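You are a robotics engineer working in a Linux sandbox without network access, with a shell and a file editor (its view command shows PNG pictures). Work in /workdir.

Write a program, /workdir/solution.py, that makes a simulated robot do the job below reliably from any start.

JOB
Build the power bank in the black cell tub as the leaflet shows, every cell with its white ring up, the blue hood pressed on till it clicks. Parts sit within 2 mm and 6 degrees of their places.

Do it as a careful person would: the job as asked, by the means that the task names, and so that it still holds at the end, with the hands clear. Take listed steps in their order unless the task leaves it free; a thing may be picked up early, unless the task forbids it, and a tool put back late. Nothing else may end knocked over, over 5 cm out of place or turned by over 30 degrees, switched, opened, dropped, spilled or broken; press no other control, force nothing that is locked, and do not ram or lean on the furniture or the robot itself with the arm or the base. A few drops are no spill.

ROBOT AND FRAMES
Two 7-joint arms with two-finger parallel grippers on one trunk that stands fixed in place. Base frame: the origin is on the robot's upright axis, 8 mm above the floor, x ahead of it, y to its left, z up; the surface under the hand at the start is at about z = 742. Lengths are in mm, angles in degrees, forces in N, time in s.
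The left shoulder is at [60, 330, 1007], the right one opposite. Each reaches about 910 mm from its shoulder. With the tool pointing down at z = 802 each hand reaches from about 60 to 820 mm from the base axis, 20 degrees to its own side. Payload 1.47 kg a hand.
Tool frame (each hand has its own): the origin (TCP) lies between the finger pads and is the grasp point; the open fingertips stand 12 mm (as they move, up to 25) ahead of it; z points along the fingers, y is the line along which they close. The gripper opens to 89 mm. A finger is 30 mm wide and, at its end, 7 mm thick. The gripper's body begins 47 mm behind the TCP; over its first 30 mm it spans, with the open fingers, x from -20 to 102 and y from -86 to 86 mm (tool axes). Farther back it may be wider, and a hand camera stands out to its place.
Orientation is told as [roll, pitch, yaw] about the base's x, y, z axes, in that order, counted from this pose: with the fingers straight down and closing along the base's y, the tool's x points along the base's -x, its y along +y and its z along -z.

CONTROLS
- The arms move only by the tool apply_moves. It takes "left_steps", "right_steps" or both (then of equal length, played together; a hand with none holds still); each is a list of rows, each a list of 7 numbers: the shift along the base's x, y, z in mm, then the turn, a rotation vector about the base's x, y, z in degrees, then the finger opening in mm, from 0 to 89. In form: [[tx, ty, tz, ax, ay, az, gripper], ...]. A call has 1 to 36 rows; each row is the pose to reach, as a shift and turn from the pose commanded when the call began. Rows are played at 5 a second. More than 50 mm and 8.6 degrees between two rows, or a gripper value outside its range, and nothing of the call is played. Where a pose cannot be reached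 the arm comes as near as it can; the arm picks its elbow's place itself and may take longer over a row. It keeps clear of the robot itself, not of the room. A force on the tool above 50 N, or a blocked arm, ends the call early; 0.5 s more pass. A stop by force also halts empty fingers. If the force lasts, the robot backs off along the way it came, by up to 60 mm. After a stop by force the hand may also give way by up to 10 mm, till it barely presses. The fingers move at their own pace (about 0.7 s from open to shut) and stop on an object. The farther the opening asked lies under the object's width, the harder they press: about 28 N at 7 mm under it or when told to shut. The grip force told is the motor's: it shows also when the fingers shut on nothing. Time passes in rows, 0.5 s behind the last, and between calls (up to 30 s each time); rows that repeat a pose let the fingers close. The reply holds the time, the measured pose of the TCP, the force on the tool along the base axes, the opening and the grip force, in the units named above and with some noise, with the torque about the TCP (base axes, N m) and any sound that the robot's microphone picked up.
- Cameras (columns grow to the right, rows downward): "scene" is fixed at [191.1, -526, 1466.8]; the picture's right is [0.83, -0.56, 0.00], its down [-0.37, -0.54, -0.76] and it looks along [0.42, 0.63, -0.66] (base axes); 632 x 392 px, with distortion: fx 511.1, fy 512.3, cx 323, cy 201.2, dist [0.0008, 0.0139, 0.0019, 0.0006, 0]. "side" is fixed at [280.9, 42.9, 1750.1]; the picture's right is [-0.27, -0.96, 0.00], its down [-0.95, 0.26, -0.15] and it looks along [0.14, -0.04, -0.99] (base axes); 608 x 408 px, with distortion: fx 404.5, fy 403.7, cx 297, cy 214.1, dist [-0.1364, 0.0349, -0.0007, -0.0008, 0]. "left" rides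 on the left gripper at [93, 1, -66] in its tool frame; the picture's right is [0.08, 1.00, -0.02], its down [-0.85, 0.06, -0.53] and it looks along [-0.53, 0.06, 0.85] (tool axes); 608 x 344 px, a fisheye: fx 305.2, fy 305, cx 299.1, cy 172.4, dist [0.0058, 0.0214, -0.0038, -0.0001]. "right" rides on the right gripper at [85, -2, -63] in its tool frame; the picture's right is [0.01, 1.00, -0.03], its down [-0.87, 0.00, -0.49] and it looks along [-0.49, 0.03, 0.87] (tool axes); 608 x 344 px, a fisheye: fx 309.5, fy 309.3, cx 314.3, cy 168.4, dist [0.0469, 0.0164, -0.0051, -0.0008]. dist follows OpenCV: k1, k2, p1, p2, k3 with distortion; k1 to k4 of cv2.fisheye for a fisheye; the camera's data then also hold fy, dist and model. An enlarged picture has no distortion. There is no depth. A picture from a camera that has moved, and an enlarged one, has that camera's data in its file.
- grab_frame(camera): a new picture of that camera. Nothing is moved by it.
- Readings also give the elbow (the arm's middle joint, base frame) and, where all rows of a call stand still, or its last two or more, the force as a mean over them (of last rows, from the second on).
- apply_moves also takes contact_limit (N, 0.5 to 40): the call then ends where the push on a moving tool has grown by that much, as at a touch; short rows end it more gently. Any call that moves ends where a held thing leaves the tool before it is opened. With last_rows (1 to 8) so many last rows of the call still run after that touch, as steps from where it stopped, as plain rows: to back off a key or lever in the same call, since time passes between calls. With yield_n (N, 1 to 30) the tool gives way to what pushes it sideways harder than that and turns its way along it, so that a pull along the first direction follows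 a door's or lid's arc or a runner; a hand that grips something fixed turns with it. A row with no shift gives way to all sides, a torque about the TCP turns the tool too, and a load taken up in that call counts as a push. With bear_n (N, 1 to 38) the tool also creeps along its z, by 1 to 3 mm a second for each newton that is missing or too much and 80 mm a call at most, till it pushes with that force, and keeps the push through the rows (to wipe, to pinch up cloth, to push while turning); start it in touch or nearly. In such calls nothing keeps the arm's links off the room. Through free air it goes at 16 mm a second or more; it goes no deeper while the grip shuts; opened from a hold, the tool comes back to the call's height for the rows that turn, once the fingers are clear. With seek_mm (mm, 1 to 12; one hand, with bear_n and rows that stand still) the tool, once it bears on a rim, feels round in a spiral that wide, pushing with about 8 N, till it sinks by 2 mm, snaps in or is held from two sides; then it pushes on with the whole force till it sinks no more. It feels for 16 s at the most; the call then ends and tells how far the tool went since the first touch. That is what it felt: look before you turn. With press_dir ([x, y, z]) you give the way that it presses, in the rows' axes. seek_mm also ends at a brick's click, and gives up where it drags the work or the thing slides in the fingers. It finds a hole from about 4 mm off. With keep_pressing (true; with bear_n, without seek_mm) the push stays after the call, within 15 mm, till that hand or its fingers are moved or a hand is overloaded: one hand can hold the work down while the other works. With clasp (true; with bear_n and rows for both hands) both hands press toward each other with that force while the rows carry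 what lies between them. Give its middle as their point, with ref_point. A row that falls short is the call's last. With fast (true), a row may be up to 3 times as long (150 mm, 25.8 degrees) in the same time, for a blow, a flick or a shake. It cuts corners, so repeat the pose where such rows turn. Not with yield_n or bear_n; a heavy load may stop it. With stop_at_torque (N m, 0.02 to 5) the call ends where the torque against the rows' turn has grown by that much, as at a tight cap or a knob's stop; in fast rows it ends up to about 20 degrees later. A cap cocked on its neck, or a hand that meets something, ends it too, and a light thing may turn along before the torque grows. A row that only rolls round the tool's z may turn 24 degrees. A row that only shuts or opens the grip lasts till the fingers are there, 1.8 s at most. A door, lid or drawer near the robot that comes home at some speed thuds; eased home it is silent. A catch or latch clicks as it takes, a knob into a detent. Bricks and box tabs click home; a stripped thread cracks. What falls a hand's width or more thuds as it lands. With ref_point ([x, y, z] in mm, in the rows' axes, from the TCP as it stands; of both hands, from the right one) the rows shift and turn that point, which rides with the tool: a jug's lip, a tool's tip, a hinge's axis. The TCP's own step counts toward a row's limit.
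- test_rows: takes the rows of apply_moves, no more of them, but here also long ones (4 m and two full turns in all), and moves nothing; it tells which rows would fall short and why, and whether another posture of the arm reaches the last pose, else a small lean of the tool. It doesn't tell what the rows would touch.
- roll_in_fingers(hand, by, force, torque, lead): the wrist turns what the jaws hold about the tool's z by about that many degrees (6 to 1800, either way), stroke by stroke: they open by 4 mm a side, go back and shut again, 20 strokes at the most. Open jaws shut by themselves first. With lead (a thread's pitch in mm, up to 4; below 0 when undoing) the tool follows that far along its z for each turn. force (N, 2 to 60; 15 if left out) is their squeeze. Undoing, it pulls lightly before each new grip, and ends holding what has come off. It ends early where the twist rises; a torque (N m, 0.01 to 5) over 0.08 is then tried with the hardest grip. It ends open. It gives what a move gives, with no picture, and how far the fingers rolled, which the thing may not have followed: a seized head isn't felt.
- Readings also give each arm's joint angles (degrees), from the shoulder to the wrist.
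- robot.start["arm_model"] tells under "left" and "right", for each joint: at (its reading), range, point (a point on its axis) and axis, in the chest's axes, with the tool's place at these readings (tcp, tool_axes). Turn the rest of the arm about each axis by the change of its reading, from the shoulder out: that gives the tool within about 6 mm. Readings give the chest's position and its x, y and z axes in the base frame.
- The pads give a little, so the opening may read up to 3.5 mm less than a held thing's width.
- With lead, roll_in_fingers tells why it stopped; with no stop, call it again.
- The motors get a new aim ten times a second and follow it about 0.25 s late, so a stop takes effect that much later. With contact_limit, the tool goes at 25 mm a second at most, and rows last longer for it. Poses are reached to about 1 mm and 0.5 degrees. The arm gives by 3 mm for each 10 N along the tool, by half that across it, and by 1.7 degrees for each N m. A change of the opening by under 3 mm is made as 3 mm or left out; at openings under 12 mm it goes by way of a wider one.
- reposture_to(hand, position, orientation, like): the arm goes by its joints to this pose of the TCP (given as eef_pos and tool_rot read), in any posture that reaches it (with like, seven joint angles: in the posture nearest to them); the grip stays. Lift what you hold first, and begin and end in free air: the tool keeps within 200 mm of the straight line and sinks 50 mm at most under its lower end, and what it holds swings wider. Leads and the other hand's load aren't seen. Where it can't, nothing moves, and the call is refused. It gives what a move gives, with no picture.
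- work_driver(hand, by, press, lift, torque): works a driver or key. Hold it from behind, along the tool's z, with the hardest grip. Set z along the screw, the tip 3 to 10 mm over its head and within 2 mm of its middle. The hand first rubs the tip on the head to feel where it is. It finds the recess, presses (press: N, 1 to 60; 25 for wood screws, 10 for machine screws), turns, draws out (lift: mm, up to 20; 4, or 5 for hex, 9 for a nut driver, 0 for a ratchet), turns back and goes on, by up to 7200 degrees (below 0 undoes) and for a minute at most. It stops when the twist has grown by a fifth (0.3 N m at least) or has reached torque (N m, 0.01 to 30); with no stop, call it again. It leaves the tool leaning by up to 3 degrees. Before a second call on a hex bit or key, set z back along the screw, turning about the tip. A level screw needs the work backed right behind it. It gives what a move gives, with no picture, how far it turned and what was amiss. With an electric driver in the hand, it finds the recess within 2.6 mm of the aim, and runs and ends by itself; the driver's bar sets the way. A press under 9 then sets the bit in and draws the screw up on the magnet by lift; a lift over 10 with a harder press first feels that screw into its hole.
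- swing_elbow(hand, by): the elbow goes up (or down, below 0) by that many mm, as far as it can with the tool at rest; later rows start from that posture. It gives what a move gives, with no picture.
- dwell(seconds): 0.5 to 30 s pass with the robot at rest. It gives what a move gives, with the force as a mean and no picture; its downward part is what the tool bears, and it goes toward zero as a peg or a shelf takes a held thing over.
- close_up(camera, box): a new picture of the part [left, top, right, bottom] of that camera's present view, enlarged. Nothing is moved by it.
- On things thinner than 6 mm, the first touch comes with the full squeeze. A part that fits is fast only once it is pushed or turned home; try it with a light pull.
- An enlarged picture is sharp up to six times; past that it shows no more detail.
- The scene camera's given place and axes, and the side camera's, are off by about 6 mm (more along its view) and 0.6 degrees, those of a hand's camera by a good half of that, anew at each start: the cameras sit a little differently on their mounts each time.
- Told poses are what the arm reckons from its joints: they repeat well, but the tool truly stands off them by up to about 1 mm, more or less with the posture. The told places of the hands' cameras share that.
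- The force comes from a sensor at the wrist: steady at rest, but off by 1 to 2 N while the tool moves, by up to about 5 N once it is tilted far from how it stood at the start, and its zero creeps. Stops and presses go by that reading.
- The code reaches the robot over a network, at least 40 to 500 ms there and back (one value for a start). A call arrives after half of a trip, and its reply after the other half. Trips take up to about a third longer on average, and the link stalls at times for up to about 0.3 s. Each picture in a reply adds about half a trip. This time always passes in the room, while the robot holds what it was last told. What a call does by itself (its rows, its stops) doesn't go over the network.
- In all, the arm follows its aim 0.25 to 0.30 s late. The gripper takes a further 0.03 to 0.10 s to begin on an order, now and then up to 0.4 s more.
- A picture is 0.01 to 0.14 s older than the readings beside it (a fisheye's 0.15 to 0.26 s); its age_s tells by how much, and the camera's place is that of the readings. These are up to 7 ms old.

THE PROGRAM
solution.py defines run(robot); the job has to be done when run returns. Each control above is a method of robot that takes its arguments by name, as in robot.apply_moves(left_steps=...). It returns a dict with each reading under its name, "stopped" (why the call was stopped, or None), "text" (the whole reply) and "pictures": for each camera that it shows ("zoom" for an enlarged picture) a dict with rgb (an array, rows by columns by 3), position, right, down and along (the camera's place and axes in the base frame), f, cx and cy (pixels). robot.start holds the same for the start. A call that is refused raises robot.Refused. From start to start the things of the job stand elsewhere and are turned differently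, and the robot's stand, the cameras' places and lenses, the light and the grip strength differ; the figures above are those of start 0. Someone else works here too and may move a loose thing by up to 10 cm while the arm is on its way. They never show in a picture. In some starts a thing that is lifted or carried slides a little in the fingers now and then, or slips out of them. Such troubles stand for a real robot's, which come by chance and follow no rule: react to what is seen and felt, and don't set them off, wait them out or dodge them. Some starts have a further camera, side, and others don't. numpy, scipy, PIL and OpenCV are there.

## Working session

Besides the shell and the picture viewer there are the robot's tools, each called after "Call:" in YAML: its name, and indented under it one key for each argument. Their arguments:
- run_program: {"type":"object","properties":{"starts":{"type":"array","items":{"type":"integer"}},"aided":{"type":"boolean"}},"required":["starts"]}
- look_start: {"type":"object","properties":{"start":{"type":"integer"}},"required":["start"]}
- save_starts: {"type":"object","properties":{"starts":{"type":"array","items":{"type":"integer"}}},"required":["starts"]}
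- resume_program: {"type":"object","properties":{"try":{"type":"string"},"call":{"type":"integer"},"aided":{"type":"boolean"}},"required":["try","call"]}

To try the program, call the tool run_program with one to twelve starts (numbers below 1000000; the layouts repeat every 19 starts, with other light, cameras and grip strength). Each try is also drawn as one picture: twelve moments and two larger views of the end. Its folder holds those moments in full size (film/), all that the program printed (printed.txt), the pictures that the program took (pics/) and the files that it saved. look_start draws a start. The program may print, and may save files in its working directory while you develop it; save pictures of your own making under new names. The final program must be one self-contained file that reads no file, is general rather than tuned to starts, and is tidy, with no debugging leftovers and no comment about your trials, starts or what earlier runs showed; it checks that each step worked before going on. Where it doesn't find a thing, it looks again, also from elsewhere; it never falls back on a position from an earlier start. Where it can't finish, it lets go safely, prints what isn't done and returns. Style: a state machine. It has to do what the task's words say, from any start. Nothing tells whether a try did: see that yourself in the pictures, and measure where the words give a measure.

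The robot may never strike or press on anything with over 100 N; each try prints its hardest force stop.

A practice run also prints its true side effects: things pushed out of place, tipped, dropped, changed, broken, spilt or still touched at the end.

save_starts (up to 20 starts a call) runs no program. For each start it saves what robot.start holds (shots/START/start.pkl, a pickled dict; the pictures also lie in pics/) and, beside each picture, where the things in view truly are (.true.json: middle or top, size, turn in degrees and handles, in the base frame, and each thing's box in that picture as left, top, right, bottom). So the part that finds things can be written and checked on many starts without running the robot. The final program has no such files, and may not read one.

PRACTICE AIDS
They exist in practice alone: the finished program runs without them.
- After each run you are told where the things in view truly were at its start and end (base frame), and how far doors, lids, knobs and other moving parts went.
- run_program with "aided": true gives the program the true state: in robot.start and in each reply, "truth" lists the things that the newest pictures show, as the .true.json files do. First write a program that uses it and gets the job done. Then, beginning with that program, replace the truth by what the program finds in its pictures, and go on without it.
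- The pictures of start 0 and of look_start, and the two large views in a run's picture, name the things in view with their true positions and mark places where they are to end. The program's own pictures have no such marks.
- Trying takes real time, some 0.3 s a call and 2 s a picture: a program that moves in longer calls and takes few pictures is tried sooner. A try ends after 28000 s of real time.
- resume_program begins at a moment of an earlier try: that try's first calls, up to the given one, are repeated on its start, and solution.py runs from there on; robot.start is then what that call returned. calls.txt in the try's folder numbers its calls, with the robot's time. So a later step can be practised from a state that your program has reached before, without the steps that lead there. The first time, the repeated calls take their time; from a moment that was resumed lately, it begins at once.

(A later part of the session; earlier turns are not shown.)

Call:
run_program:
  starts: [107,108,109,110,111,112,113,114,115,116,117,118]
  aided: false

```text
start 107: the program ran to its end; ended at 799 s after 528 calls; force stops 0; side effects: none; picture: runs/039_start107/film.png
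truly, at the start (base frame, mm): black cell tub middle [533.0, 137.0, 757.0], turned -150.0 degrees; green round cell middle [359.0, 47.0, 779.0], turned 25.0 degrees; green round cell middle [380.0, 8.0, 779.0], turned -9.0 degrees; green round cell middle [398.0, 68.0, 779.0], turned 168.0 degrees; green round cell middle [419.0, 29.0, 779.0], turned 108.0 degrees; green round cell middle [436.0, 90.0, 779.0], turned 32.0 degrees; green round cell middle [458.0, 51.0, 779.0], turned -44.0 degrees; white contact frame middle [357.0, -101.0, 754.0], turned 74.0 degrees; power board middle [415.0, -127.0, 763.0], turned -113.0 degrees; charge gauge middle [469.0, -124.0, 761.0], turned -113.0 degrees; orange push button middle [450.0, -169.0, 763.0], turned -102.0 degrees; blue hood middle [663.0, 176.0, 766.0], turned 41.0 degrees; grey board rest middle [409.0, -125.0, 750.0], turned -113.0 degrees; grey cell rack middle [408.0, 49.0, 753.0], turned -61.0 degrees
truly, at the end (base frame, mm): black cell tub middle [533.0, 137.0, 757.0], turned -155.0 degrees; green round cell middle [537.0, 128.0, 776.0], turned 16.0 degrees; green round cell middle [554.0, 136.0, 776.0], turned -9.0 degrees; green round cell middle [546.0, 153.0, 776.0], turned 128.0 degrees; green round cell middle [520.0, 120.0, 776.0], turned 15.0 degrees; green round cell middle [512.0, 137.0, 776.0], turned -9.0 degrees; green round cell middle [529.0, 145.0, 776.0], turned -146.0 degrees; white contact frame middle [533.0, 137.0, 806.0], turned 25.0 degrees; power board middle [533.0, 137.0, 814.0], turned 25.0 degrees; charge gauge middle [528.0, 125.0, 814.0], turned -155.0 degrees; orange push button middle [549.0, 137.0, 816.0], turned 62.0 degrees; blue hood middle [533.0, 137.0,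 785.0], turned 25.0 degrees
The power bank is built.

start 108: the program ran to its end; ended at 734 s after 465 calls; force stops 0; side effects: none; picture: runs/039_start108/film.png
truly, at the start (base frame, mm): black cell tub middle [375.0, 46.0, 774.0], turned 134.0 degrees; green round cell middle [458.0, 243.0, 796.0], turned -86.0 degrees; green round cell middle [455.0, 199.0, 796.0], turned 27.0 degrees; green round cell middle [503.0, 240.0, 796.0], turned 13.0 degrees; green round cell middle [499.0, 195.0, 796.0], turned 128.0 degrees; green round cell middle [548.0, 237.0, 796.0], turned 178.0 degrees; green round cell middle [544.0, 192.0, 796.0], turned 167.0 degrees; white contact frame middle [323.0, -160.0, 770.0], turned 122.0 degrees; power board middle [374.0, -110.0, 779.0], turned 73.0 degrees; charge gauge middle [398.0, -64.0, 777.0], turned -56.0 degrees; orange push button middle [426.0, -105.0, 779.0], turned -8.0 degrees; blue hood middle [287.0, 155.0, 782.0], turned 71.0 degrees; grey board rest middle [361.0, -117.0, 767.0], turned -56.0 degrees; grey cell rack middle [501.0, 218.0, 769.0], turned -94.0 degrees
truly, at the end (base frame, mm): black cell tub middle [376.0, 45.0, 774.0], turned 136.0 degrees; green round cell middle [356.0, 52.0, 793.0], turned -35.0 degrees; green round cell middle [383.0, 26.0, 793.0], turned -10.0 degrees; green round cell middle [383.0, 52.0, 793.0], turned 56.0 degrees; green round cell middle [369.0, 38.0, 793.0], turned 166.0 degrees; green round cell middle [369.0, 66.0, 793.0], turned -139.0 degrees; green round cell middle [396.0, 39.0, 793.0], turned -55.0 degrees; white contact frame middle [376.0, 45.0, 823.0], turned -44.0 degrees; power board middle [376.0, 45.0, 831.0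], turned 136.0 degrees; charge gauge middle [388.0, 43.0, 831.0], turned -45.0 degrees; orange push button middle [370.0, 60.0, 833.0], turned -82.0 degrees; blue hood middle [376.0, 45.0, 802.0], turned 136.0 degrees
The power bank is built.

start 109: the program ran to its end; ended at 955 s after 541 calls; force stops 0; side effects: none; picture: runs/039_start109/film.png
truly, at the start (base frame, mm): black cell tub middle [484.0, -5.0, 774.0], turned 17.0 degrees; green round cell middle [346.0, 128.0, 797.0], turned -152.0 degrees; green round cell middle [342.0, 81.0, 797.0], turned 153.0 degrees; green round cell middle [392.0, 125.0, 797.0], turned -157.0 degrees; green round cell middle [389.0, 78.0, 797.0], turned 119.0 degrees; green round cell middle [439.0, 121.0, 797.0], turned 161.0 degrees; green round cell middle [415.0, 60.0, 797.0], turned 1.0 degrees; white contact frame middle [411.0, -246.0, 770.0], turned -59.0 degrees; power board middle [458.0, -208.0, 778.0], turned 128.0 degrees; charge gauge middle [481.0, -155.0, 776.0], turned -43.0 degrees; orange push button middle [518.0, -190.0, 778.0], turned 15.0 degrees; blue hood middle [325.0, -39.0, 783.0], turned -18.0 degrees; grey board rest middle [459.0, -214.0, 766.0], turned -43.0 degrees; grey cell rack middle [391.0, 101.0, 769.0], turned -94.0 degrees; leaflet middle [739.0, -139.0, 889.0], turned -81.0 degrees
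truly, at the end (base frame, mm): black cell tub middle [485.0, -1.0, 774.0], turned 19.0 degrees; green round cell middle [507.0, -4.0, 794.0], turned 77.0 degrees; green round cell middle [489.0, -11.0, 794.0], turned -19.0 degrees; green round cell middle [470.0, -17.0, 794.0], turned 134.0 degrees; green round cell middle [482.0, 8.0, 794.0], turned -37.0 degrees; green round cell middle [501.0, 15.0, 794.0], turned 102.0 degrees; green round cell middle [463.0, 2.0, 794.0], turned -37.0 degrees; white contact frame middle [486.0, -1.0, 825.0], turned 19.0 degrees; power board middle [485.0, -1.0, 833.0], turned 19.0 degrees; charge gauge middle [479.0, -13.0, 833.0], turned 19.0 degrees; orange push button middle [502.0, -3.0, 835.0], turned 95.0 degrees; blue hood middle [485.0, -1.0, 803.0], turned 19.0 degrees
Setback: the hood isn't where it was
The power bank is built.

start 110: the program ran to its end; ended at 762 s after 512 calls; force stops 0; side effects: none; picture: runs/039_start110/film.png
truly, at the start (base frame, mm): black cell tub middle [401.0, 38.0, 773.0], turned 87.0 degrees; green round cell middle [493.0, 114.0, 796.0], turned 78.0 degrees; green round cell middle [493.0, 67.0, 796.0], turned 146.0 degrees; green round cell middle [540.0, 114.0, 796.0], turned 115.0 degrees; green round cell middle [539.0, 67.0, 796.0], turned 25.0 degrees; green round cell middle [586.0, 114.0, 796.0], turned 121.0 degrees; green round cell middle [586.0, 67.0, 796.0], turned -85.0 degrees; white contact frame middle [504.0, -74.0, 770.0], turned 109.0 degrees; power board middle [567.0, -70.0, 778.0], turned 110.0 degrees; charge gauge middle [606.0, -28.0, 776.0], turned -70.0 degrees; orange push button middle [625.0, -78.0, 779.0], turned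 -12.0 degrees; blue hood middle [506.0, -228.0, 782.0], turned -109.0 degrees; grey board rest middle [561.0, -72.0, 766.0], turned -70.0 degrees; grey cell rack middle [539.0, 91.0, 769.0], turned -90.0 degrees
truly, at the end (base frame, mm): black cell tub middle [402.0, 41.0, 773.0], turned 86.0 degrees; green round cell middle [392.0, 42.0, 793.0], turned 75.0 degrees; green round cell middle [391.0, 22.0, 793.0], turned 143.0 degrees; green round cell middle [411.0, 20.0, 793.0], turned 120.0 degrees; green round cell middle [393.0, 61.0, 793.0], turned 28.0 degrees; green round cell middle [413.0, 60.0, 793.0], turned 137.0 degrees; green round cell middle [412.0, 40.0, 793.0], turned -170.0 degrees; white contact frame middle [402.0, 41.0, 824.0], turned 86.0 degrees; power board middle [402.0, 41.0, 833.0], turned 86.0 degrees; charge gauge middle [410.0, 30.0, 833.0], turned -94.0 degrees; orange push button middle [410.0, 56.0, 835.0], turned 138.0 degrees; blue hood middle [402.0, 41.0, 803.0], turned 86.0 degrees
Setback: the hood slipped out of the fingers
The power bank is built.

start 111: the program ran to its end; ended at 971 s after 492 calls; force stops 0; side effects: none; picture: runs/039_start111/film.png
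truly, at the start (base frame, mm): black cell tub middle [546.0, -180.0, 772.0], turned 66.0 degrees; green round cell middle [352.0, 1.0, 794.0], turned 82.0 degrees; green round cell middle [367.0, -43.0, 794.0], turned -144.0 degrees; green round cell middle [396.0, 15.0, 794.0], turned 157.0 degrees; green round cell middle [411.0, -29.0, 794.0], turned -66.0 degrees; green round cell middle [416.0, 39.0, 794.0], turned 116.0 degrees; green round cell middle [455.0, -14.0, 794.0], turned 61.0 degrees; white contact frame middle [326.0, -285.0, 768.0], turned 86.0 degrees; power board middle [385.0, -289.0, 777.0], turned -94.0 degrees; charge gauge middle [439.0, -268.0, 775.0], turned -94.0 degrees; orange push button middle [435.0, -320.0, 777.0], turned -120.0 degrees; blue hood middle [570.0, -67.0, 781.0], turned -118.0 degrees; grey board rest middle [380.0, -289.0, 764.0], turned -94.0 degrees; grey cell rack middle [404.0, -7.0, 767.0], turned -71.0 degrees; leaflet middle [753.0, -201.0, 886.0], turned -98.0 degrees
truly, at the end (base frame, mm): black cell tub middle [547.0, -179.0, 771.0], turned 65.0 degrees; green round cell middle [565.0, -165.0, 791.0], turned -1.0 degrees; green round cell middle [547.0, -157.0, 791.0], turned 95.0 degrees; green round cell middle [548.0, -201.0, 791.0], turned 80.0 degrees; green round cell middle [538.0, -175.0, 791.0], turned -149.0 degrees; green round cell middle [556.0, -184.0, 791.0], turned 50.0 degrees; green round cell middle [531.0, -193.0, 791.0], turned 9.0 degrees; white contact frame middle [548.0, -179.0, 822.0], turned 65.0 degrees; power board middle [547.0, -179.0, 831.0], turned 65.0 degrees; charge gauge middle [551.0, -191.0, 830.0], turned -115.0 degrees; orange push button middle [560.0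, -168.0, 833.0], turned 36.0 degrees; blue hood middle [547.0, -179.0, 801.0], turned 65.0 degrees; grey board rest middle [380.0, -289.0, 764.0], turned -94.0 degrees
The power bank is built.

start 112: the program ran to its end; ended at 1108 s after 735 calls; force stops 0; side effects: none; picture: runs/039_start112/film.png
truly, at the start (base frame, mm): black cell tub middle [577.0, -113.0, 765.0], turned 23.0 degrees; green round cell middle [489.0, 100.0, 787.0], turned -52.0 degrees; green round cell middle [487.0, 54.0, 787.0], turned 102.0 degrees; green round cell middle [536.0, 98.0, 787.0], turned -140.0 degrees; green round cell middle [534.0, 52.0, 787.0], turned -180.0 degrees; green round cell middle [582.0, 96.0, 787.0], turned -146.0 degrees; green round cell middle [580.0, 50.0, 787.0], turned 68.0 degrees; white contact frame middle [365.0, -149.0, 761.0], turned -79.0 degrees; power board middle [432.0, -137.0, 769.0], turned -80.0 degrees; charge gauge middle [479.0, -103.0, 767.0], turned -80.0 degrees; orange push button middle [488.0, -156.0, 770.0], turned 68.0 degrees; blue hood middle [659.0, 10.0, 774.0], turned -24.0 degrees; grey board rest middle [427.0, -138.0, 757.0], turned -80.0 degrees; grey cell rack middle [535.0, 75.0, 760.0], turned -92.0 degrees; leaflet middle [854.0, -200.0, 886.0], turned -86.0 degrees
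truly, at the end (base frame, mm): black cell tub middle [578.0, -112.0, 765.0], turned 23.0 degrees; green round cell middle [600.0, -113.0, 784.0], turned -178.0 degrees; green round cell middle [592.0, -95.0, 784.0], turned 114.0 degrees; green round cell middle [582.0, -121.0, 784.0], turned -175.0 degrees; green round cell middle [574.0, -102.0, 784.0], turned 111.0 degrees; green round cell middle [564.0, -128.0, 784.0], turned 148.0 degrees; green round cell middle [556.0, -110.0, 784.0], turned -33.0 degrees; white contact frame middle [579.0, -112.0, 815.0], turned -157.0 degrees; power board middle [579.0, -112.0, 824.0], turned 23.0 degrees; charge gauge middle [573.0, -123.0, 823.0], turned -157.0 degrees; orange push button middle [596.0, -112.0, 826.0], turned -168.0 degrees; blue hood middle [578.0, -112.0, 794.0], turned 23.0 degrees
Setback: the cell slipped out of the fingers
Setback: the cell slipped out of the fingers
Setback: the cell slipped out of the fingers
Setback: the button slipped out of the fingers
Setback: the hood slipped out of the fingers
The power bank is built.

start 113: the program ran to its end; ended at 807 s after 540 calls; force stops 0; side effects: none; picture: runs/039_start113/film.png
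truly, at the start (base frame, mm): black cell tub middle [651.0, 132.0, 756.0], turned -61.0 degrees; green round cell middle [375.0, 93.0, 778.0], turned -105.0 degrees; green round cell middle [406.0, 60.0, 778.0], turned -55.0 degrees; green round cell middle [408.0, 123.0, 778.0], turned -106.0 degrees; green round cell middle [438.0, 91.0, 778.0], turned -62.0 degrees; green round cell middle [436.0, 130.0, 778.0], turned -134.0 degrees; green round cell middle [470.0, 121.0, 778.0], turned 179.0 degrees; white contact frame middle [401.0, -197.0, 753.0], turned -99.0 degrees; power board middle [455.0, -183.0, 761.0], turned 80.0 degrees; charge gauge middle [511.0, -140.0, 759.0], turned -81.0 degrees; orange push button middle [518.0, -187.0, 762.0], turned -105.0 degrees; blue hood middle [666.0, 13.0, 765.0], turned -115.0 degrees; grey cell rack middle [423.0, 107.0, 751.0], turned -47.0 degrees; grey board rest middle [455.0, -172.0, 749.0], turned -81.0 degrees
truly, at the end (base frame, mm): black cell tub middle [655.0, 130.0, 756.0], turned -62.0 degrees; green round cell middle [655.0, 151.0, 775.0], turned -59.0 degrees; green round cell middle [664.0, 134.0, 775.0], turned 45.0 degrees; green round cell middle [672.0, 118.0, 775.0], turned -109.0 degrees; green round cell middle [639.0, 142.0, 775.0], turned -26.0 degrees; green round cell middle [647.0, 126.0, 775.0], turned -96.0 degrees; green round cell middle [656.0, 109.0, 775.0], turned -154.0 degrees; white contact frame middle [656.0, 130.0, 805.0], turned -62.0 degrees; power board middle [656.0, 130.0, 813.0], turned 118.0 degrees; charge gauge middle [667.0, 125.0, 812.0], turned -62.0 degrees; orange push button middle [655.0, 146.0, 814.0], turned 139.0 degrees; blue hood middle [655.0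, 130.0, 784.0], turned 118.0 degrees
Setback: the hood isn't where it was
The power bank is built.

start 114: the program ran to its end; ended at 763 s after 533 calls; force stops 0; side effects: none; picture: runs/039_start114/film.png
truly, at the start (base frame, mm): black cell tub middle [608.0, 87.0, 757.0], turned 49.0 degrees; green round cell middle [342.0, 144.0, 781.0], turned -13.0 degrees; green round cell middle [341.0, 95.0, 781.0], turned -177.0 degrees; green round cell middle [391.0, 143.0, 781.0], turned 111.0 degrees; green round cell middle [390.0, 94.0, 781.0], turned 145.0 degrees; green round cell middle [439.0, 142.0, 781.0], turned -88.0 degrees; green round cell middle [439.0, 93.0, 781.0], turned 118.0 degrees; white contact frame middle [344.0, -8.0, 753.0], turned 93.0 degrees; power board middle [416.0, -35.0, 761.0], turned -97.0 degrees; charge gauge middle [471.0, -18.0, 759.0], turned -97.0 degrees; orange push button middle [465.0, -67.0, 762.0], turned 152.0 degrees; blue hood middle [572.0, -183.0, 767.0], turned 43.0 degrees; grey board rest middle [410.0, -34.0, 749.0], turned -97.0 degrees; grey cell rack middle [390.0, 119.0, 752.0], turned -91.0 degrees
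truly, at the end (base frame, mm): black cell tub middle [610.0, 84.0, 757.0], turned 50.0 degrees; green round cell middle [631.0, 93.0, 778.0], turned -30.0 degrees; green round cell middle [618.0, 77.0, 778.0], turned -125.0 degrees; green round cell middle [605.0, 62.0, 778.0], turned 70.0 degrees; green round cell middle [616.0, 107.0, 778.0], turned 106.0 degrees; green round cell middle [602.0, 91.0, 778.0], turned -127.0 degrees; green round cell middle [589.0, 75.0, 778.0], turned 83.0 degrees; white contact frame middle [610.0, 84.0, 811.0], turned 50.0 degrees; power board middle [610.0, 84.0, 820.0], turned 49.0 degrees; charge gauge middle [610.0, 71.0, 819.0], turned -131.0 degrees; orange push button middle [626.0, 92.0, 822.0], turned 142.0 degrees; blue hood middle [610.0, 84.0, 788.0], turned 50.0 degrees
Setback: the hood lies another way round
The power bank is built.

start 115: the program ran to its end; ended at 982 s after 619 calls; force stops 0; side effects: none; picture: runs/039_start115/film.png
truly, at the start (base frame, mm): black cell tub middle [416.0, -33.0, 758.0], turned 63.0 degrees; green round cell middle [380.0, 147.0, 781.0], turned 29.0 degrees; green round cell middle [383.0, 100.0, 781.0], turned 118.0 degrees; green round cell middle [427.0, 150.0, 781.0], turned -97.0 degrees; green round cell middle [430.0, 103.0, 781.0], turned 174.0 degrees; green round cell middle [474.0, 153.0, 781.0], turned 91.0 degrees; green round cell middle [477.0, 106.0, 781.0], turned -61.0 degrees; white contact frame middle [462.0, -110.0, 753.0], turned 70.0 degrees; power board middle [510.0, -149.0, 762.0], turned -115.0 degrees; charge gauge middle [565.0, -147.0, 760.0], turned -115.0 degrees; orange push button middle [542.0, -195.0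, 762.0], turned -115.0 degrees; blue hood middle [662.0, 3.0, 767.0], turned -149.0 degrees; grey cell rack middle [428.0, 126.0, 753.0], turned -86.0 degrees; grey board rest middle [505.0, -147.0, 749.0], turned -115.0 degrees
truly, at the end (base frame, mm): black cell tub middle [419.0, -36.0, 758.0], turned 63.0 degrees; green round cell middle [428.0, -41.0, 778.0], turned -62.0 degrees; green round cell middle [409.0, -31.0, 778.0], turned 9.0 degrees; green round cell middle [418.0, -59.0, 778.0], turned -131.0 degrees; green round cell middle [400.0, -50.0, 778.0], turned 49.0 degrees; green round cell middle [437.0, -23.0, 778.0], turned 24.0 degrees; green round cell middle [419.0, -14.0, 778.0], turned -171.0 degrees; white contact frame middle [419.0, -36.0, 810.0], turned 63.0 degrees; power board middle [419.0, -36.0, 818.0], turned 63.0 degrees; charge gauge middle [422.0, -49.0, 818.0], turned -117.0 degrees; orange push button middle [432.0, -25.0, 820.0], turned 7.0 degrees; blue hood middle [419.0, -36.0, 788.0], turned 63.0 degrees
Setback: the cell slipped out of the fingers
Setback: the hood slipped out of the fingers
Setback: the hood lies another way round
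Setback: the hood lies another way round
The power bank is built.

start 116: the program ran to its end; ended at 789 s after 512 calls; force stops 0; side effects: none; picture: runs/039_start116/film.png
truly, at the start (base frame, mm): black cell tub middle [254.0, 133.0, 771.0], turned 54.0 degrees; green round cell middle [393.0, 144.0, 794.0], turned 27.0 degrees; green round cell middle [414.0, 103.0, 794.0], turned -86.0 degrees; green round cell middle [434.0, 165.0, 794.0], turned -124.0 degrees; green round cell middle [455.0, 124.0, 794.0], turned 16.0 degrees; green round cell middle [476.0, 186.0, 794.0], turned 144.0 degrees; green round cell middle [497.0, 145.0, 794.0], turned 19.0 degrees; white contact frame middle [302.0, -85.0, 768.0], turned 98.0 degrees; power board middle [368.0, -108.0, 776.0], turned -91.0 degrees; charge gauge middle [423.0, -85.0, 774.0], turned -91.0 degrees; orange push button middle [422.0, -136.0, 777.0], turned -70.0 degrees; blue hood middle [524.0, -54.0, 780.0], turned 103.0 degrees; grey board rest middle [362.0, -108.0, 764.0], turned -91.0 degrees; leaflet middle [770.0, -15.0, 884.0], turned -94.0 degrees; grey cell rack middle [445.0, 145.0, 767.0], turned -63.0 degrees
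truly, at the end (base frame, mm): black cell tub middle [256.0, 137.0, 771.0], turned 51.0 degrees; green round cell middle [236.0, 128.0, 791.0], turned 41.0 degrees; green round cell middle [249.0, 143.0, 791.0], turned -161.0 degrees; green round cell middle [262.0, 158.0, 791.0], turned 127.0 degrees; green round cell middle [252.0, 116.0, 791.0], turned -48.0 degrees; green round cell middle [264.0, 131.0, 791.0], turned 23.0 degrees; green round cell middle [277.0, 146.0, 791.0], turned -73.0 degrees; white contact frame middle [256.0, 137.0, 822.0], turned -129.0 degrees; power board middle [256.0, 138.0, 830.0], turned 51.0 degrees; charge gauge middle [256.0, 125.0, 830.0], turned 51.0 degrees; orange push button middle [271.0, 145.0, 832.0], turned 36.0 degrees; blue hood middle [256.0, 137.0, 800.0], turned 51.0 degrees
Setback: the cell slipped out of the fingers
The power bank is built.

start 117: the program ran to its end; ended at 717 s after 491 calls; force stops 0; side effects: none; picture: runs/039_start117/film.png
truly, at the start (base frame, mm): black cell tub middle [575.0, -55.0, 757.0], turned 81.0 degrees; green round cell middle [358.0, 124.0, 779.0], turned 77.0 degrees; green round cell middle [358.0, 78.0, 779.0], turned -110.0 degrees; green round cell middle [403.0, 124.0, 779.0], turned -80.0 degrees; green round cell middle [404.0, 78.0, 779.0], turned 122.0 degrees; green round cell middle [429.0, 139.0, 779.0], turned 102.0 degrees; green round cell middle [449.0, 79.0, 779.0], turned 176.0 degrees; white contact frame middle [368.0, -152.0, 753.0], turned 60.0 degrees; power board middle [413.0, -194.0, 761.0], turned 151.0 degrees; charge gauge middle [469.0, -213.0, 759.0], turned -133.0 degrees; orange push button middle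 [434.0, -251.0, 761.0], turned -45.0 degrees; blue hood middle [625.0, 87.0, 766.0], turned 10.0 degrees; grey board rest middle [409.0, -190.0, 749.0], turned -133.0 degrees; grey cell rack middle [403.0, 101.0, 752.0], turned -90.0 degrees; leaflet middle [762.0, -135.0, 872.0], turned -98.0 degrees
truly, at the end (base frame, mm): black cell tub middle [578.0, -54.0, 757.0], turned 81.0 degrees; green round cell middle [590.0, -36.0, 777.0], turned 0.0 degrees; green round cell middle [587.0, -55.0, 777.0], turned 153.0 degrees; green round cell middle [584.0, -74.0, 777.0], turned -87.0 degrees; green round cell middle [568.0, -52.0, 777.0], turned 25.0 degrees; green round cell middle [571.0, -33.0, 777.0], turned 67.0 degrees; green round cell middle [565.0, -71.0, 777.0], turned 158.0 degrees; white contact frame middle [577.0, -53.0, 807.0], turned 81.0 degrees; power board middle [577.0, -53.0, 815.0], turned 81.0 degrees; charge gauge middle [584.0, -64.0, 815.0], turned -99.0 degrees; orange push button middle [587.0, -40.0, 817.0], turned -85.0 degrees; blue hood middle [578.0, -54.0, 786.0], turned 81.0 degrees; grey parts rest middle [523.0, -704.0, 749.0], turned -65.0 degrees
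The power bank is built.

start 118: the program ran to its end; ended at 1359 s after 995 calls; force stops 0; side effects: none; picture: runs/039_start118/film.png
truly, at the start (base frame, mm): black cell tub middle [467.0, 130.0, 774.0], turned 158.0 degrees; green round cell middle [625.0, 99.0, 798.0], turned 140.0 degrees; green round cell middle [613.0, 51.0, 798.0], turned -107.0 degrees; green round cell middle [672.0, 87.0, 798.0], turned -163.0 degrees; green round cell middle [660.0, 39.0, 798.0], turned 33.0 degrees; green round cell middle [720.0, 75.0, 798.0], turned -162.0 degrees; green round cell middle [708.0, 27.0, 798.0], turned -32.0 degrees; white contact frame middle [403.0, -127.0, 769.0], turned 92.0 degrees; power board middle [459.0, -148.0, 777.0], turned 85.0 degrees; charge gauge middle [507.0, -118.0, 775.0], turned -91.0 degrees; orange push button middle [506.0, -166.0, 777.0], turned 65.0 degrees; blue hood middle [654.0, -63.0, 784.0], turned 110.0 degrees; grey board rest middle [452.0, -140.0, 765.0], turned -91.0 degrees; grey cell rack middle [666.0, 63.0, 769.0], turned -104.0 degrees
truly, at the end (base frame, mm): black cell tub middle [467.0, 130.0, 774.0], turned 158.0 degrees; green round cell middle [625.0, 99.0, 798.0], turned 140.0 degrees; green round cell middle [613.0, 51.0, 798.0], turned -107.0 degrees; green round cell middle [672.0, 87.0, 798.0], turned -163.0 degrees; green round cell middle [660.0, 39.0, 798.0], turned 33.0 degrees; green round cell middle [720.0, 75.0, 798.0], turned -162.0 degrees; green round cell middle [708.0, 27.0, 798.0], turned -32.0 degrees; white contact frame middle [403.0, -127.0, 769.0], turned 92.0 degrees; power board middle [459.0, -148.0, 777.0], turned 85.0 degrees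; charge gauge middle [507.0, -118.0, 775.0], turned -91.0 degrees; orange push button middle [506.0, -166.0, 777.0], turned 65.0 degrees; blue hood middle [654.0, -63.0, 784.0], turned 110.0 degrees
Setback: no hand camera could be calibrated
Setback: no hand camera could be calibrated
Setback: no hand camera could be calibrated
Setback: no hand camera could be calibrated
Setback: no hand camera could be calibrated
Setback: no hand camera could be calibrated
Setback: no hand camera could be calibrated
Setback: no hand camera could be calibrated
Setback: no hand camera could be calibrated
Setback: no hand camera could be calibrated
Setback: no hand camera could be calibrated
Setback: no hand camera could be calibrated
Setback: no hand camera could be calibrated
Setback: no hand camera could be calibrated
Not done: cell, cell, cell, cell, cell, cell, frame, board, gauge, button, hood - no hand camera could be calibrated
```

```bash
cd /workdir && ls runs/039_start118 runs/039_start118/pics | head -80 && head -c 6000 runs/039_start118/calls.txt
```

```text
runs/039_start118:
calls.txt
film
film.png
pics
printed.txt
solution.py

runs/039_start118/pics:
000_left.json
000_left.png
000_right.json
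000_right.png
000_scene.json
000_scene.png
000_side.json
000_side.png
015_left.json
015_left.png
016_zoom.json
016_zoom.png
020_zoom.json
020_zoom.png
023_zoom.json
023_zoom.png
027_zoom.json
027_zoom.png
030_zoom.json
030_zoom.png
034_zoom.json
034_zoom.png
037_zoom.json
037_zoom.png
041_zoom.json
041_zoom.png
047_zoom.json
047_zoom.png
051_zoom.json
051_zoom.png
060_zoom.json
060_zoom.png
066_zoom.json
066_zoom.png
069_zoom.json
069_zoom.png
073_zoom.json
073_zoom.png
076_zoom.json
076_zoom.png
080_zoom.json
080_zoom.png
083_zoom.json
083_zoom.png
087_zoom.json
087_zoom.png
091_zoom.json
091_zoom.png
096_right.json
096_right.png
097_zoom.json
097_zoom.png
098_zoom.json
098_zoom.png
099_zoom.json
099_zoom.png
1000_zoom.json
1000_zoom.png
1003_zoom.json
1003_zoom.png
1006_zoom.json
1006_zoom.png
1009_zoom.json
1009_zoom.png
1012_zoom.json
1012_zoom.png
1015_zoom.json
1015_zoom.png
1018_zoom.json
1018_zoom.png
1021_zoom.json
1 0.9 s apply_moves
2 1.9 s swing_elbow
3 2.8 s apply_moves
4 3.9 s swing_elbow
5 4.1 s test_rows
6 8.4 s apply_moves
7 9.3 s apply_moves
8 10.9 s swing_elbow
9 11.9 s apply_moves
10 13.4 s swing_elbow
11 13.6 s test_rows
12 16.5 s apply_moves
13 16.8 s grab_frame
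14 17.2 s close_up
15 17.6 s test_rows
16 20.9 s apply_moves
17 21.1 s close_up
18 21.5 s test_rows
19 23.9 s apply_moves
20 24.0 s close_up
21 24.5 s test_rows
22 26.6 s apply_moves
23 26.8 s close_up
24 27.3 s test_rows
25 30.8 s apply_moves
26 31.0 s close_up
27 31.4 s test_rows
28 34.4 s apply_moves
29 34.6 s close_up
30 35.0 s test_rows
31 38.7 s apply_moves
32 38.9 s close_up
33 39.4 s test_rows
34 43.7 s apply_moves
35 43.9 s close_up
36 45.1 s apply_moves
37 46.7 s swing_elbow
38 46.9 s test_rows
39 49.0 s apply_moves
40 49.2 s close_up
41 49.6 s test_rows
42 52.0 s apply_moves
43 52.2 s close_up
44 52.8 s test_rows
45 57.7 s apply_moves
46 58.6 s apply_moves
47 60.4 s swing_elbow
48 60.6 s test_rows
49 66.3 s apply_moves
50 66.5 s close_up
51 67.7 s apply_moves
52 68.9 s swing_elbow
53 69.1 s test_rows
54 71.5 s apply_moves
55 71.7 s close_up
56 72.1 s test_rows
57 74.0 s apply_moves
58 74.2 s close_up
59 74.6 s test_rows
60 78.1 s apply_moves
61 78.3 s close_up
62 78.8 s test_rows
63 81.7 s apply_moves
64 81.9 s close_up
65 82.3 s test_rows
66 86.0 s apply_moves
67 86.2 s close_up
68 86.6 s test_rows
69 91.0 s apply_moves
70 91.2 s close_up
71 91.6 s test_rows
72 93.6 s apply_moves
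73 93.7 s close_up
74 94.2 s test_rows
75 96.5 s apply_moves
76 96.7 s close_up
77 98.6 s apply_moves
78 98.8 s test_rows
79 106.3 s apply_moves
80 106.5 s grab_frame
81 106.9 s close_up
82 107.2 s close_up
83 107.5 s close_up
84 107.9 s test_rows
85 112.4 s apply_moves
86 113.4 s apply_moves
87 115.2 s swing_elbow
88 115.4 s test_rows
89 120.5 s apply_moves
90 120.7 s grab_frame
91 121.1 s close_up
92 121.4 s test_rows
93 124.7 s apply_moves
94 124.9 s close_up
95 125.3 s test_rows
96 127.7 s apply_moves
97 127.9 s close_up
98 128.3 s test_rows
99 130.4 s apply_moves
100 130.6 s close_up
101 131.0 s test_rows
102 134.5 s apply_moves
103 134.7 s close_up
104 135.1 s test_rows
105 138.1 s apply_moves
106 138.3 s close_up
107 138.7 s test_rows
108 142.4 s apply_moves
109 142.6 s close_up
110 143.1 s test_rows
111 147.2 s apply_moves
112 147.4 s close_up
113 147.8 s test_rows
114 150.0 s apply_moves
115 150.2 s close_up
116 150.6 s test_rows
117 152.9 s apply_moves
118 153.1 s close_up
119 153.7 s test_rows
120 158.8 s apply_moves
121 159.0 s test_rows
122 164.8 s apply_moves
123 165.0 s close_up
124 165.4 s test_rows
125 167.7 s apply_moves
126 168.0 s close_up
127 168.4 s test_rows
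128 170.4 s apply_moves
129 170.6 s close_up
130 171.1 s test_rows
131 174.6 s apply_moves
132 174.8 s close_up
133 175.2 s test_rows
134 178.2 s apply_moves
135 178.4 s close_up
136 178.8 s test_rows
137 182.5 s apply_moves
138 182.7 s close_up
139 183.1 s test_rows
140 187.5 s apply_moves
141 187.7 s close_up
142 188.1 s test_rows
143 190.1 s apply_moves
144 190.2 s close_up
145 190.6 s test_rows
146 192.9 s apply_moves
147 193.1 s close_up
148 195.0 s apply_moves
149 195.2 s test_rows
150 202.8 s apply_moves
151 203.0 s grab_frame
152 203.3 s close_up
153 203.7 s close_up
154 204.0 s close_up
155 204.3 s test_rows
156 208.9 s apply_moves
157 209.8 s apply_moves
158 211.3 s swing_elbow
159 211.5 s test_rows
160 216.7 s apply_moves
161 216.9 s grab_frame
162 217.3 s close_up
163 217.6 s test_rows
164 220.8 s apply_moves
165 221.0 s close_up
166 221.4 s test_rows
167 223.7 s apply_moves
168 223.9 s close_up
169 224.4 s test_rows
170 226.3 s apply_moves
171 226.5 s close_up
172 226.9 s test_rows
173 230.5 s apply_moves
174 230.7 s close_up
175 231.1 s test_rows
176 234.0 s apply_moves
177 234.2 s close_up
178 234.7 s test_rows
179 238.4 s apply_moves
180 238.6 s close_up
181 239.0 s test_rows
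182 243.4 s apply_moves
183 243.6 s close_up
184 244.0 s test_rows
185 245.9 s apply_moves
186 246.2 s close_up
187 246.6 s test_rows
188 249.0 s apply_moves
189 249.2 s close_up
190 249.8 s test_rows
191 254.7 s apply_moves
192 254.9 s test_rows
193 260.9 s apply_moves
194 261.0 s close_up
195 261.5 s test_rows
196 263.8 s apply_moves
197 264.0 s close_up
198 264.4 s test_rows
199 267.8 s apply_moves
200 268.0 s close_up
201 268.5 s test_rows
202 272.2 s apply_moves
203 272.4 s close_up
204 272.9 s test_rows
205 277.2 s apply_moves
206 277.5 s close_up
207 277.9 s test_rows
208 280.2 s apply_moves
209 280.4 s close_up
210 282.3 s apply_moves
211 282.5 s test_rows
212 290.1 s apply_moves
213 290.3 s grab_frame
214 290.7 s close_up
215 291.1 s close_up
216 291.4 s close_up
217 291.7 s test_rows
218 296.3 s apply_moves
219 297.2 s apply_moves
220 298.9 s swing_elbow
221 299.1 s test_rows
222 304.3 s apply_moves
223 304.4 s grab_frame
224 304.9 s close_up
225 305.2 s test_rows
226 308.6 s apply_moves
227 308.7 s close_up
228 309.2 s test_rows
229 311.6 s apply_moves
230 311.9 s close_up
231 312.3 s test_rows
232 314.5 s apply_moves
233 314.8 s close_up
234 315.2 s test_rows
235 318.7 s apply_moves
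236 318.9 s close_up
237 319.3 s test_rows
238 322.2 s apply_moves
239 322.4 s close_up
240 322.8 s test_rows
241 326.5 s apply_moves
242 326.8 s close_up
243 327.3 s test_rows
244 331.7 s apply_moves
245 331.9 s close_up
246 332.3 s test_rows
247 334.4 s apply_moves
248 334.6 s close_up
249 335.0 s test_rows
250 337.4 s apply_moves
251 337.6 s close_up
252 338.2 s test_rows
253 343.1 s apply_moves
254 344.1 s apply_moves
255 345.6 s swing_elbow
256 345.8 s test_rows
257 351.6 s apply_moves
258 351.8 s close_up
259 352.2 s test_rows
260 354.6 s apply_moves
261 354.8 s close_up
262 355.2 s test_rows
263 357.1 s apply_moves
264 357.3 s close_up
265 357.8 s test_rows
266 361.3 s apply_moves
267 361.5 s close_up
268 362.7 s apply_moves
269 363.9 s swing_elbow
270 364.0 s test_rows
271 367.0 s apply_moves
272 367.2 s close_up
273 367.6 s test_rows
274 371.3 s apply_moves
275 371.5 s close_up
```

View /workdir/runs/039_start118/film.png

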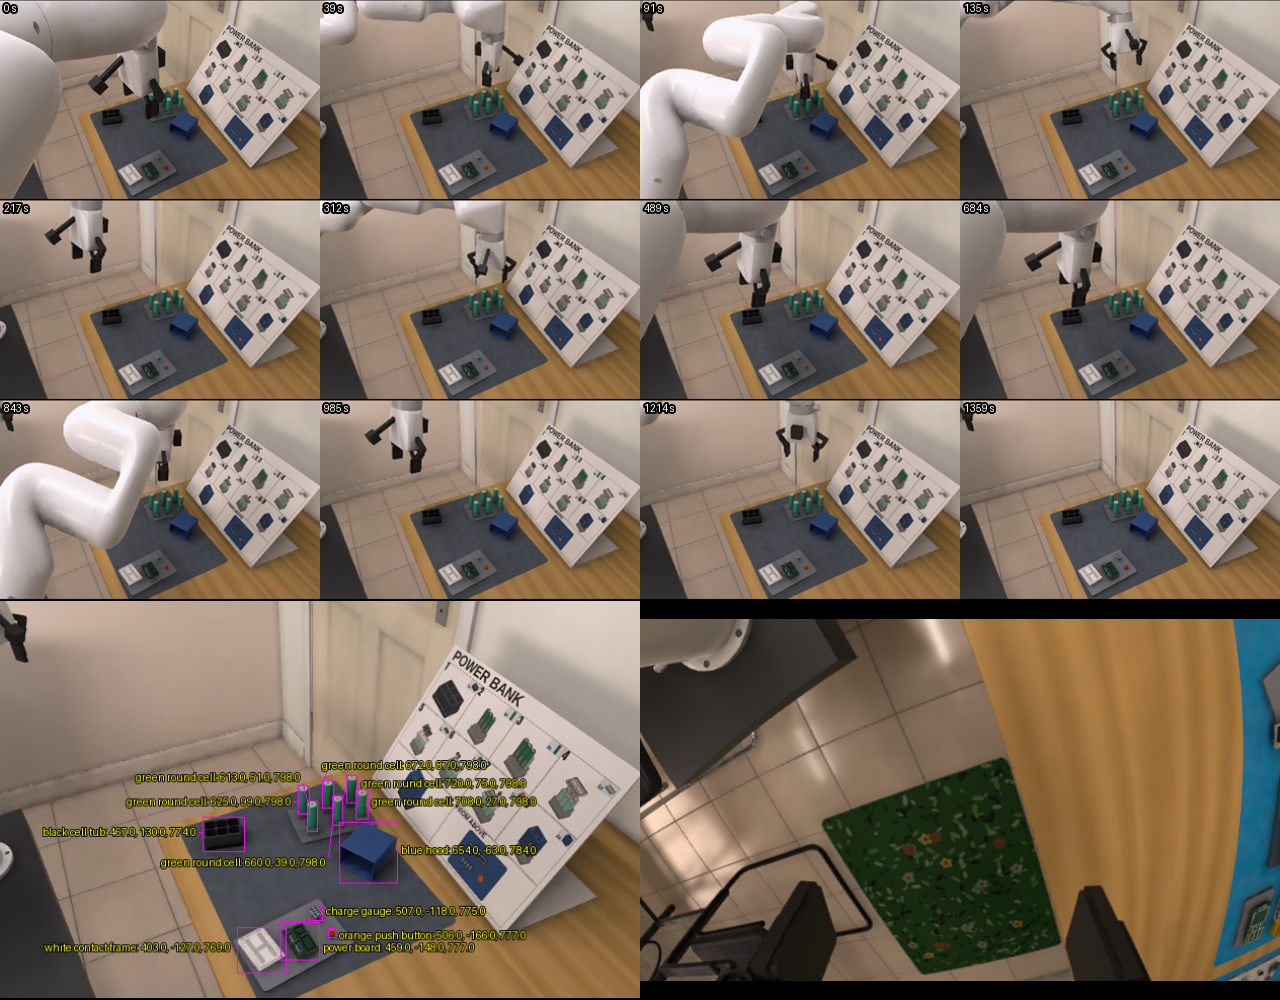

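```bash
cd /workdir && cat dbg.py && cat mont.py && ls -d runs/*start4 runs/*start23 runs/*start42 runs/*start61 runs/*start99
```

```text
# ======== development hooks
import pickle, time, builtins, traceback
np.set_printoptions(suppress=True, linewidth=200, precision=2)
_L = []; _V = []; _B = []
def print(*a):
    _L.append(" ".join(str(x) for x in a)); open('log.txt', 'a').write(_L[-1] + "\n")
def _draw(v, sh, P, label):
    im = (255 * (np.clip(v.rgb[..., ::-1], 0, 255) / 255) ** .8).astype(np.uint8).copy()
    if P is not None:
        e = visible_edges(v, sh, P)
        if len(e.points):
            g, c = match_edges(v, e, 4)
            for p, gg, k in zip(e.pixels, g, c):
                cv2.circle(im, tuple(int(t) for t in np.rint(p * 16)), 22, (0, 255, 0) if k > .2 and abs(gg) < 2 else (0, 0, 255), -1, cv2.LINE_AA, 4)
    cv2.putText(im, label, (4, 22), 0, .7, (0, 255, 255), 2)
    return im
def _keep(tag, v, sh, guess, f):
    n = len(_V); _V.append(0)
    cv2.imwrite('v%03d.jpg' % n, _draw(v, sh, f.pose, '%d %s %.2f %d' % (n, tag, f.score, f.seen)))
    pic = dict(v.picture); pic['rgb'] = cv2.imencode('.png', pic['rgb'])[1]
    pickle.dump((tag, pic, v.camera, getattr(v, 'tool', None), [(p.__dict__, w) for p, w in v.blinds], {**sh.__dict__, 'prisms': [p.__dict__ for p in sh.prisms]}, guess, f.pose), open('v%03d.pkl' % n, 'wb'))
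    d = None if f.pose is None or guess is None else (f.pose[:3, 3] - guess[:3, 3], turn_vector(f.pose @ inverse(guess)))
    print('   v%d' % n, tag, '%.2f' % f.score, f.seen, *(d or ()))
import sys as _sys
_loc, _fit, _rec, _play = locate, fit_pose, Bench.sightings, Arm.play
def locate(view, shape, place, *a, **k):
    f = _loc(view, shape, place, *a, **k)
    who = _sys._getframe(1).f_code.co_name
    if who in ('measure', 'audit') or who == 'gone' and f.score < .5: _keep('loc' if who == 'measure' else who, view, shape, place, f)
    return f
def fit_pose(views, shape, guess, *a, **k):
    f = _fit(views, shape, guess, *a, **k); who = _sys._getframe(1).f_code.co_name
    if who in ('measure_hold', 'feel_height', 'adjust'): _keep(who[-4:], views[0], shape, guess, f)
    return f
_two, _best = from_two_sides, best_fit
def from_two_sides(views, shape, places):
    f = _two(views, shape, places)
    if _sys._getframe(1).f_code.co_name == 'measure':
        print('   joint %.2f' % f.score, *(() if f.pose is None else (f.pose[:3, 3], 'axis', f.pose[:3, 2], 'yaw %.2f' % heading(f.pose[:3, 0]))))
    return f
def best_fit(fits):
    f = _best(fits); fr = _sys._getframe(1)
    if fr.f_code.co_name == 'examine' and 'by_its_ends' in traceback.extract_stack(fr, 1)[0].line:
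        for v in fr.f_locals['views']: _keep('exa', v, fr.f_locals['thing'].shape, None, f)
        for g in sorted(fr.f_locals['fits'], key=lambda g: -g.score)[:8:2]:
            if g.pose is not None: print('    hyp %.2f' % g.score, g.seen, apply(g.pose, fr.f_locals['thing'].shape.middle).round(), g.pose[:3, 2])
    return f
def _rec2(self, thing, view, point, *a, **k):
    f = _rec(self, thing, view, point, *a, **k)
    if _sys._getframe(1).f_code.co_name == 'spot': _keep('rec' + 'L' * a[2] + ' ' + thing.kind + str(point[:2].round()), view, thing.shape, None, _best(f))
    return f
Bench.sightings = _rec2
def _play2(self, path, **o):
    b = _B[0]; h = self.heard
    try: return _play(self, path, **o)
    except Slipped:
        P = self.tool @ b.hold; print('  SLIPAT', apply(P, b.part.shape.middle).round(), 'foot %.0f' % (apply(P, b.part.shape.corners)[:, 2].min() - b.bench.table)); raise
    finally:
        if b.now in ('insert', 'press', 'grasp', 'set_down') or self.reading['stopped']:
            if b.now in ('insert',): d = inverse(b.goal) @ self.tool @ b.hold; rel = (d[:3, 3], turn_vector(d))
            elif b.now == 'press': rel = (apply(inverse(b.goal), self.tool[:3, 3]) - Z * (tip_reach(0) + b.part.shape.height),)
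            else: rel = (self.tool[:3, 3] - path[-1][:3, 3], turn_vector(self.tool @ inverse(path[-1])))
            extra = [l for l in self.reading['text'].splitlines() if not l.startswith(('left', 'right', 'time_s', 'chest'))]
            print('     mv', *rel, 'F', self.force, 'w', self.width, *o.values(), ' '.join(extra).replace('the force on the tool changed by as much as was asked','touch').replace('the commanded pose is now the measured one','')[:200])
Arm.play = _play2
_T = []
def _true(kind, near):
    c = [t for t in _T if t['name'].endswith(kind)]
    if not c: return ''
    t = min(c, key=lambda t: length(np.array(t['centre']) - near)); return 'true-est %s tilt %s' % ((np.array(t['centre']) - near).round(1), t.get('tilt'))
_mh = Builder.measure_hold
def _mh2(self):
    h = self.hold; _mh(self); m = self.part.shape.middle; d = apply(self.hold, m) - apply(h, m); a = turn_vector(self.hold @ inverse(h))
    P = self.arm.tool @ self.hold
    print('  SLID' if length(d) > 2 or length(a) > 3 else '  hold', d.round(1), a.round(1), 'tilt %.0f' % angle_between(P[:3, 2], Z), _true(self.part.kind, apply(P, m)))
Builder.measure_hold = _mh2
_st = Builder.stray
def _st2(self):
    r = _st(self); print('  STRAY %.2f' % r); return r
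Builder.stray = _st2
_low = Builder.lowered
def _low2(self, way):
    t = time.process_time(); r = _low(self, way)
    print('  CARRY %.1fs' % (time.process_time() - t), *['%.0f' % (apply(p @ self.hold, self.part.shape.corners)[:, 2].min() - self.bench.table) for p in r]); return r
Builder.lowered = _low2
DROPS = {}
_go = Builder.go
def _go2(self, target):
    a = self.arm; n = STEPS.index(self.step)
    if a.holding and self.now == 'align' and n in DROPS:
        share, lean, up = DROPS.pop(n); rng = np.random.default_rng(int(self.bench.table * 100) + n)
        at = a.aim[:3, 3] + (target - a.aim)[:3, 3] * share; at[2] = max(target[2, 3] * (share > .9), self.bench.table + 135 + 50 * (self.part.shape.height > 50))
        R = a.aim[:3, :3]
        if share == 0: at[2] = a.aim[2, 3] + up
        if lean:
            at[:2] = self.planner.stops(self.part)[0][:2, 3]
            R = min((turn(Z * y) @ DOWN @ turn(Y * lean) for y in range(0, 360, 20)), key=lambda R: a.strain(pose(at, R)) + rng.random())
        a.travel(self.clear_above(pose(at + [*rng.normal(0, 4, 2), 0], R), 5), self.bench.table + (230 if lean else 150 if share else 0))
        a.holding, a.load = False, []; a.grip(a.width + 14); a.pause(1.5); print('DROPPED', self.part.kind, at.round(), lean); raise Slipped()
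    return _go(self, target)
Builder.go = _go2
def _wrap(name):
    f = getattr(Builder, name)
    def g(self):
        self.now = name; a = self.bench.working
        print('%s %s %s t=%.0f cpu=%.0f' % (name.upper(), self.step.kind if self.step else '', a.name if a else '', a.reading['time_s'] if a else 0, time.process_time()), np.round(a.joints[:3]) if a else '')
        try: r = f(self)
        except (Blocked, Slipped, Stuck): raise
        except Exception: print('Setback: CRASH', traceback.format_exc()); raise
        if name == 'survey':
            print('  scale %.4f table %.1f' % (self.bench.scale, self.bench.table), [(x.name, (inverse(x.told_mount) @ x.mount)[:3, 3]) for x in self.bench.ready])
        if name == 'check' and self.part.pose is not None:
            off = inverse(self.goal) @ self.part.pose; print('RESULT', self.part.kind, self.part.middle - apply(self.goal, self.part.shape.middle), turn_vector(off).round(1))
        if name in ('audit', 'search'): print('  done', [STEPS.index(s) for s in self.done], 'lost', [t.kind for t in self.bench.lost])
        if name == 'examine' and self.part.pose is not None: print('  EXAMINED', self.part.middle, 'axis', self.part.pose[:3, 2], _true(self.part.kind, self.part.middle))
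        if name == 'plan' and r in (State.APPROACH, State.ALIGN, State.SET_DOWN):
            m = self.move; g0, g1 = m.start @ m.grip.tool, m.end @ m.grip.tool
            print('  ', m.grip.arm.name, 'w%.0f' % m.grip.width, 'rough' * m.grip.rough, 'final', m.final, *[x for g_ in (g0, g1) for x in (g_[:3, 3].round(), 'lean', lean_and_yaw(g_)[0][:2].round(), 'yaw %.0f' % lean_and_yaw(g_)[1], 'strain %.1f' % m.grip.arm.strain(g_))])
        return r
    setattr(Builder, name, g)
for _s in State:
    if _s is not State.DONE: _wrap(_s.name.lower())
def run(robot):
    cu = robot.close_up
    class R:
        def __getattr__(s, n): return getattr(robot, n)
        def test_rows(s, **k):
            r = robot.test_rows(**k)
            if 'fall short' in r['text']: print('  SHORT', ' '.join(r['text'].split())[:230], *[np.round(a.joints) for a in _B[0].bench.arms])
            return r
        def close_up(s, **k):
            r = cu(**k); _T[:] = r.get('truth') or []; return r
    b = Builder(R()); b.now = ''; _B.append(b)
    if 'setup' in globals(): setup(b, np.random.default_rng(int(abs(sum(robot.start['left_eef_pos'])) * 10) + int(robot.start['pictures']['scene']['rgb'].sum())))
    try: b.run()
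    except Exception: print(traceback.format_exc())
    builtins.print("\n".join([l for l in _L[:-1] if l.startswith('Setback')][-8:] + _L[-1:])[-700:])
import sys,cv2,numpy as np
def mont(ims,cols,scale=1,labels=None):
    ims=[cv2.resize(i,None,fx=scale,fy=scale,interpolation=cv2.INTER_AREA if scale<1 else cv2.INTER_CUBIC) for i in ims]
    h=max(i.shape[0] for i in ims);w=max(i.shape[1] for i in ims)
    rows=(len(ims)+cols-1)//cols
    o=np.zeros((rows*h,cols*w,3),np.uint8)
    for k,i in enumerate(ims):
        r,c=divmod(k,cols);o[r*h:r*h+i.shape[0],c*w:c*w+i.shape[1]]=i
        if labels: cv2.putText(o,labels[k],(c*w+3,r*h+14),0,0.45,(0,255,255),1)
    return o
if __name__=='__main__':
    out,cols,scale=sys.argv[1],int(sys.argv[2]),float(sys.argv[3]);fs=sys.argv[4:]
    cv2.imwrite(out,mont([cv2.imread(f) for f in fs],cols,scale,['/'.join(f.split('/')[-3::2]) for f in fs]))
runs/007_start4
runs/008_start4
runs/014_start4
runs/019_start4
runs/031_start23
runs/033_start42
runs/035_start61
runs/037_start42
runs/038_start99
```

```bash
cd /workdir && P=runs/039_start118/pics && cat $P/020_zoom.json && echo && cat $P/000_left.json && python mont.py /tmp/m.png 5 0.55 $P/016_zoom.png $P/020_zoom.png $P/023_zoom.png $P/027_zoom.png $P/030_zoom.png $P/034_zoom.png $P/037_zoom.png $P/041_zoom.png $P/047_zoom.png $P/051_zoom.png $P/060_zoom.png $P/066_zoom.png $P/069_zoom.png $P/073_zoom.png $P/076_zoom.png $P/080_zoom.png $P/083_zoom.png $P/087_zoom.png $P/091_zoom.png $P/097_zoom.png && cp /tmp/m.png m118.png; ls shots | head -30
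```

```text
{"position": [575.8, 27.6, 1065.6], "right": [-0.5839, 0.8107, 0.0431], "down": [0.7204, 0.4929, 0.4879], "along": [0.3743, 0.316, -0.8718], "f": 795.8, "cx": 465.1, "cy": 405.5, "age_s": 0.228}
{"position": [372.4, 273.2, 1077.5], "right": [0.0191, 0.9987, 0.0462], "down": [0.8739, -0.0391, 0.4844], "along": [0.4856, 0.0311, -0.8736], "f": 307.2, "cx": 322.2, "cy": 161.7, "fy": 307.0, "dist": [0.0068, 0.0105, -0.0077, 0.0002], "model": "fisheye", "age_s": 0.234}0
1
10
11
12
13
14
15
16
17
18
2
3
4
5
6
7
8
9
```

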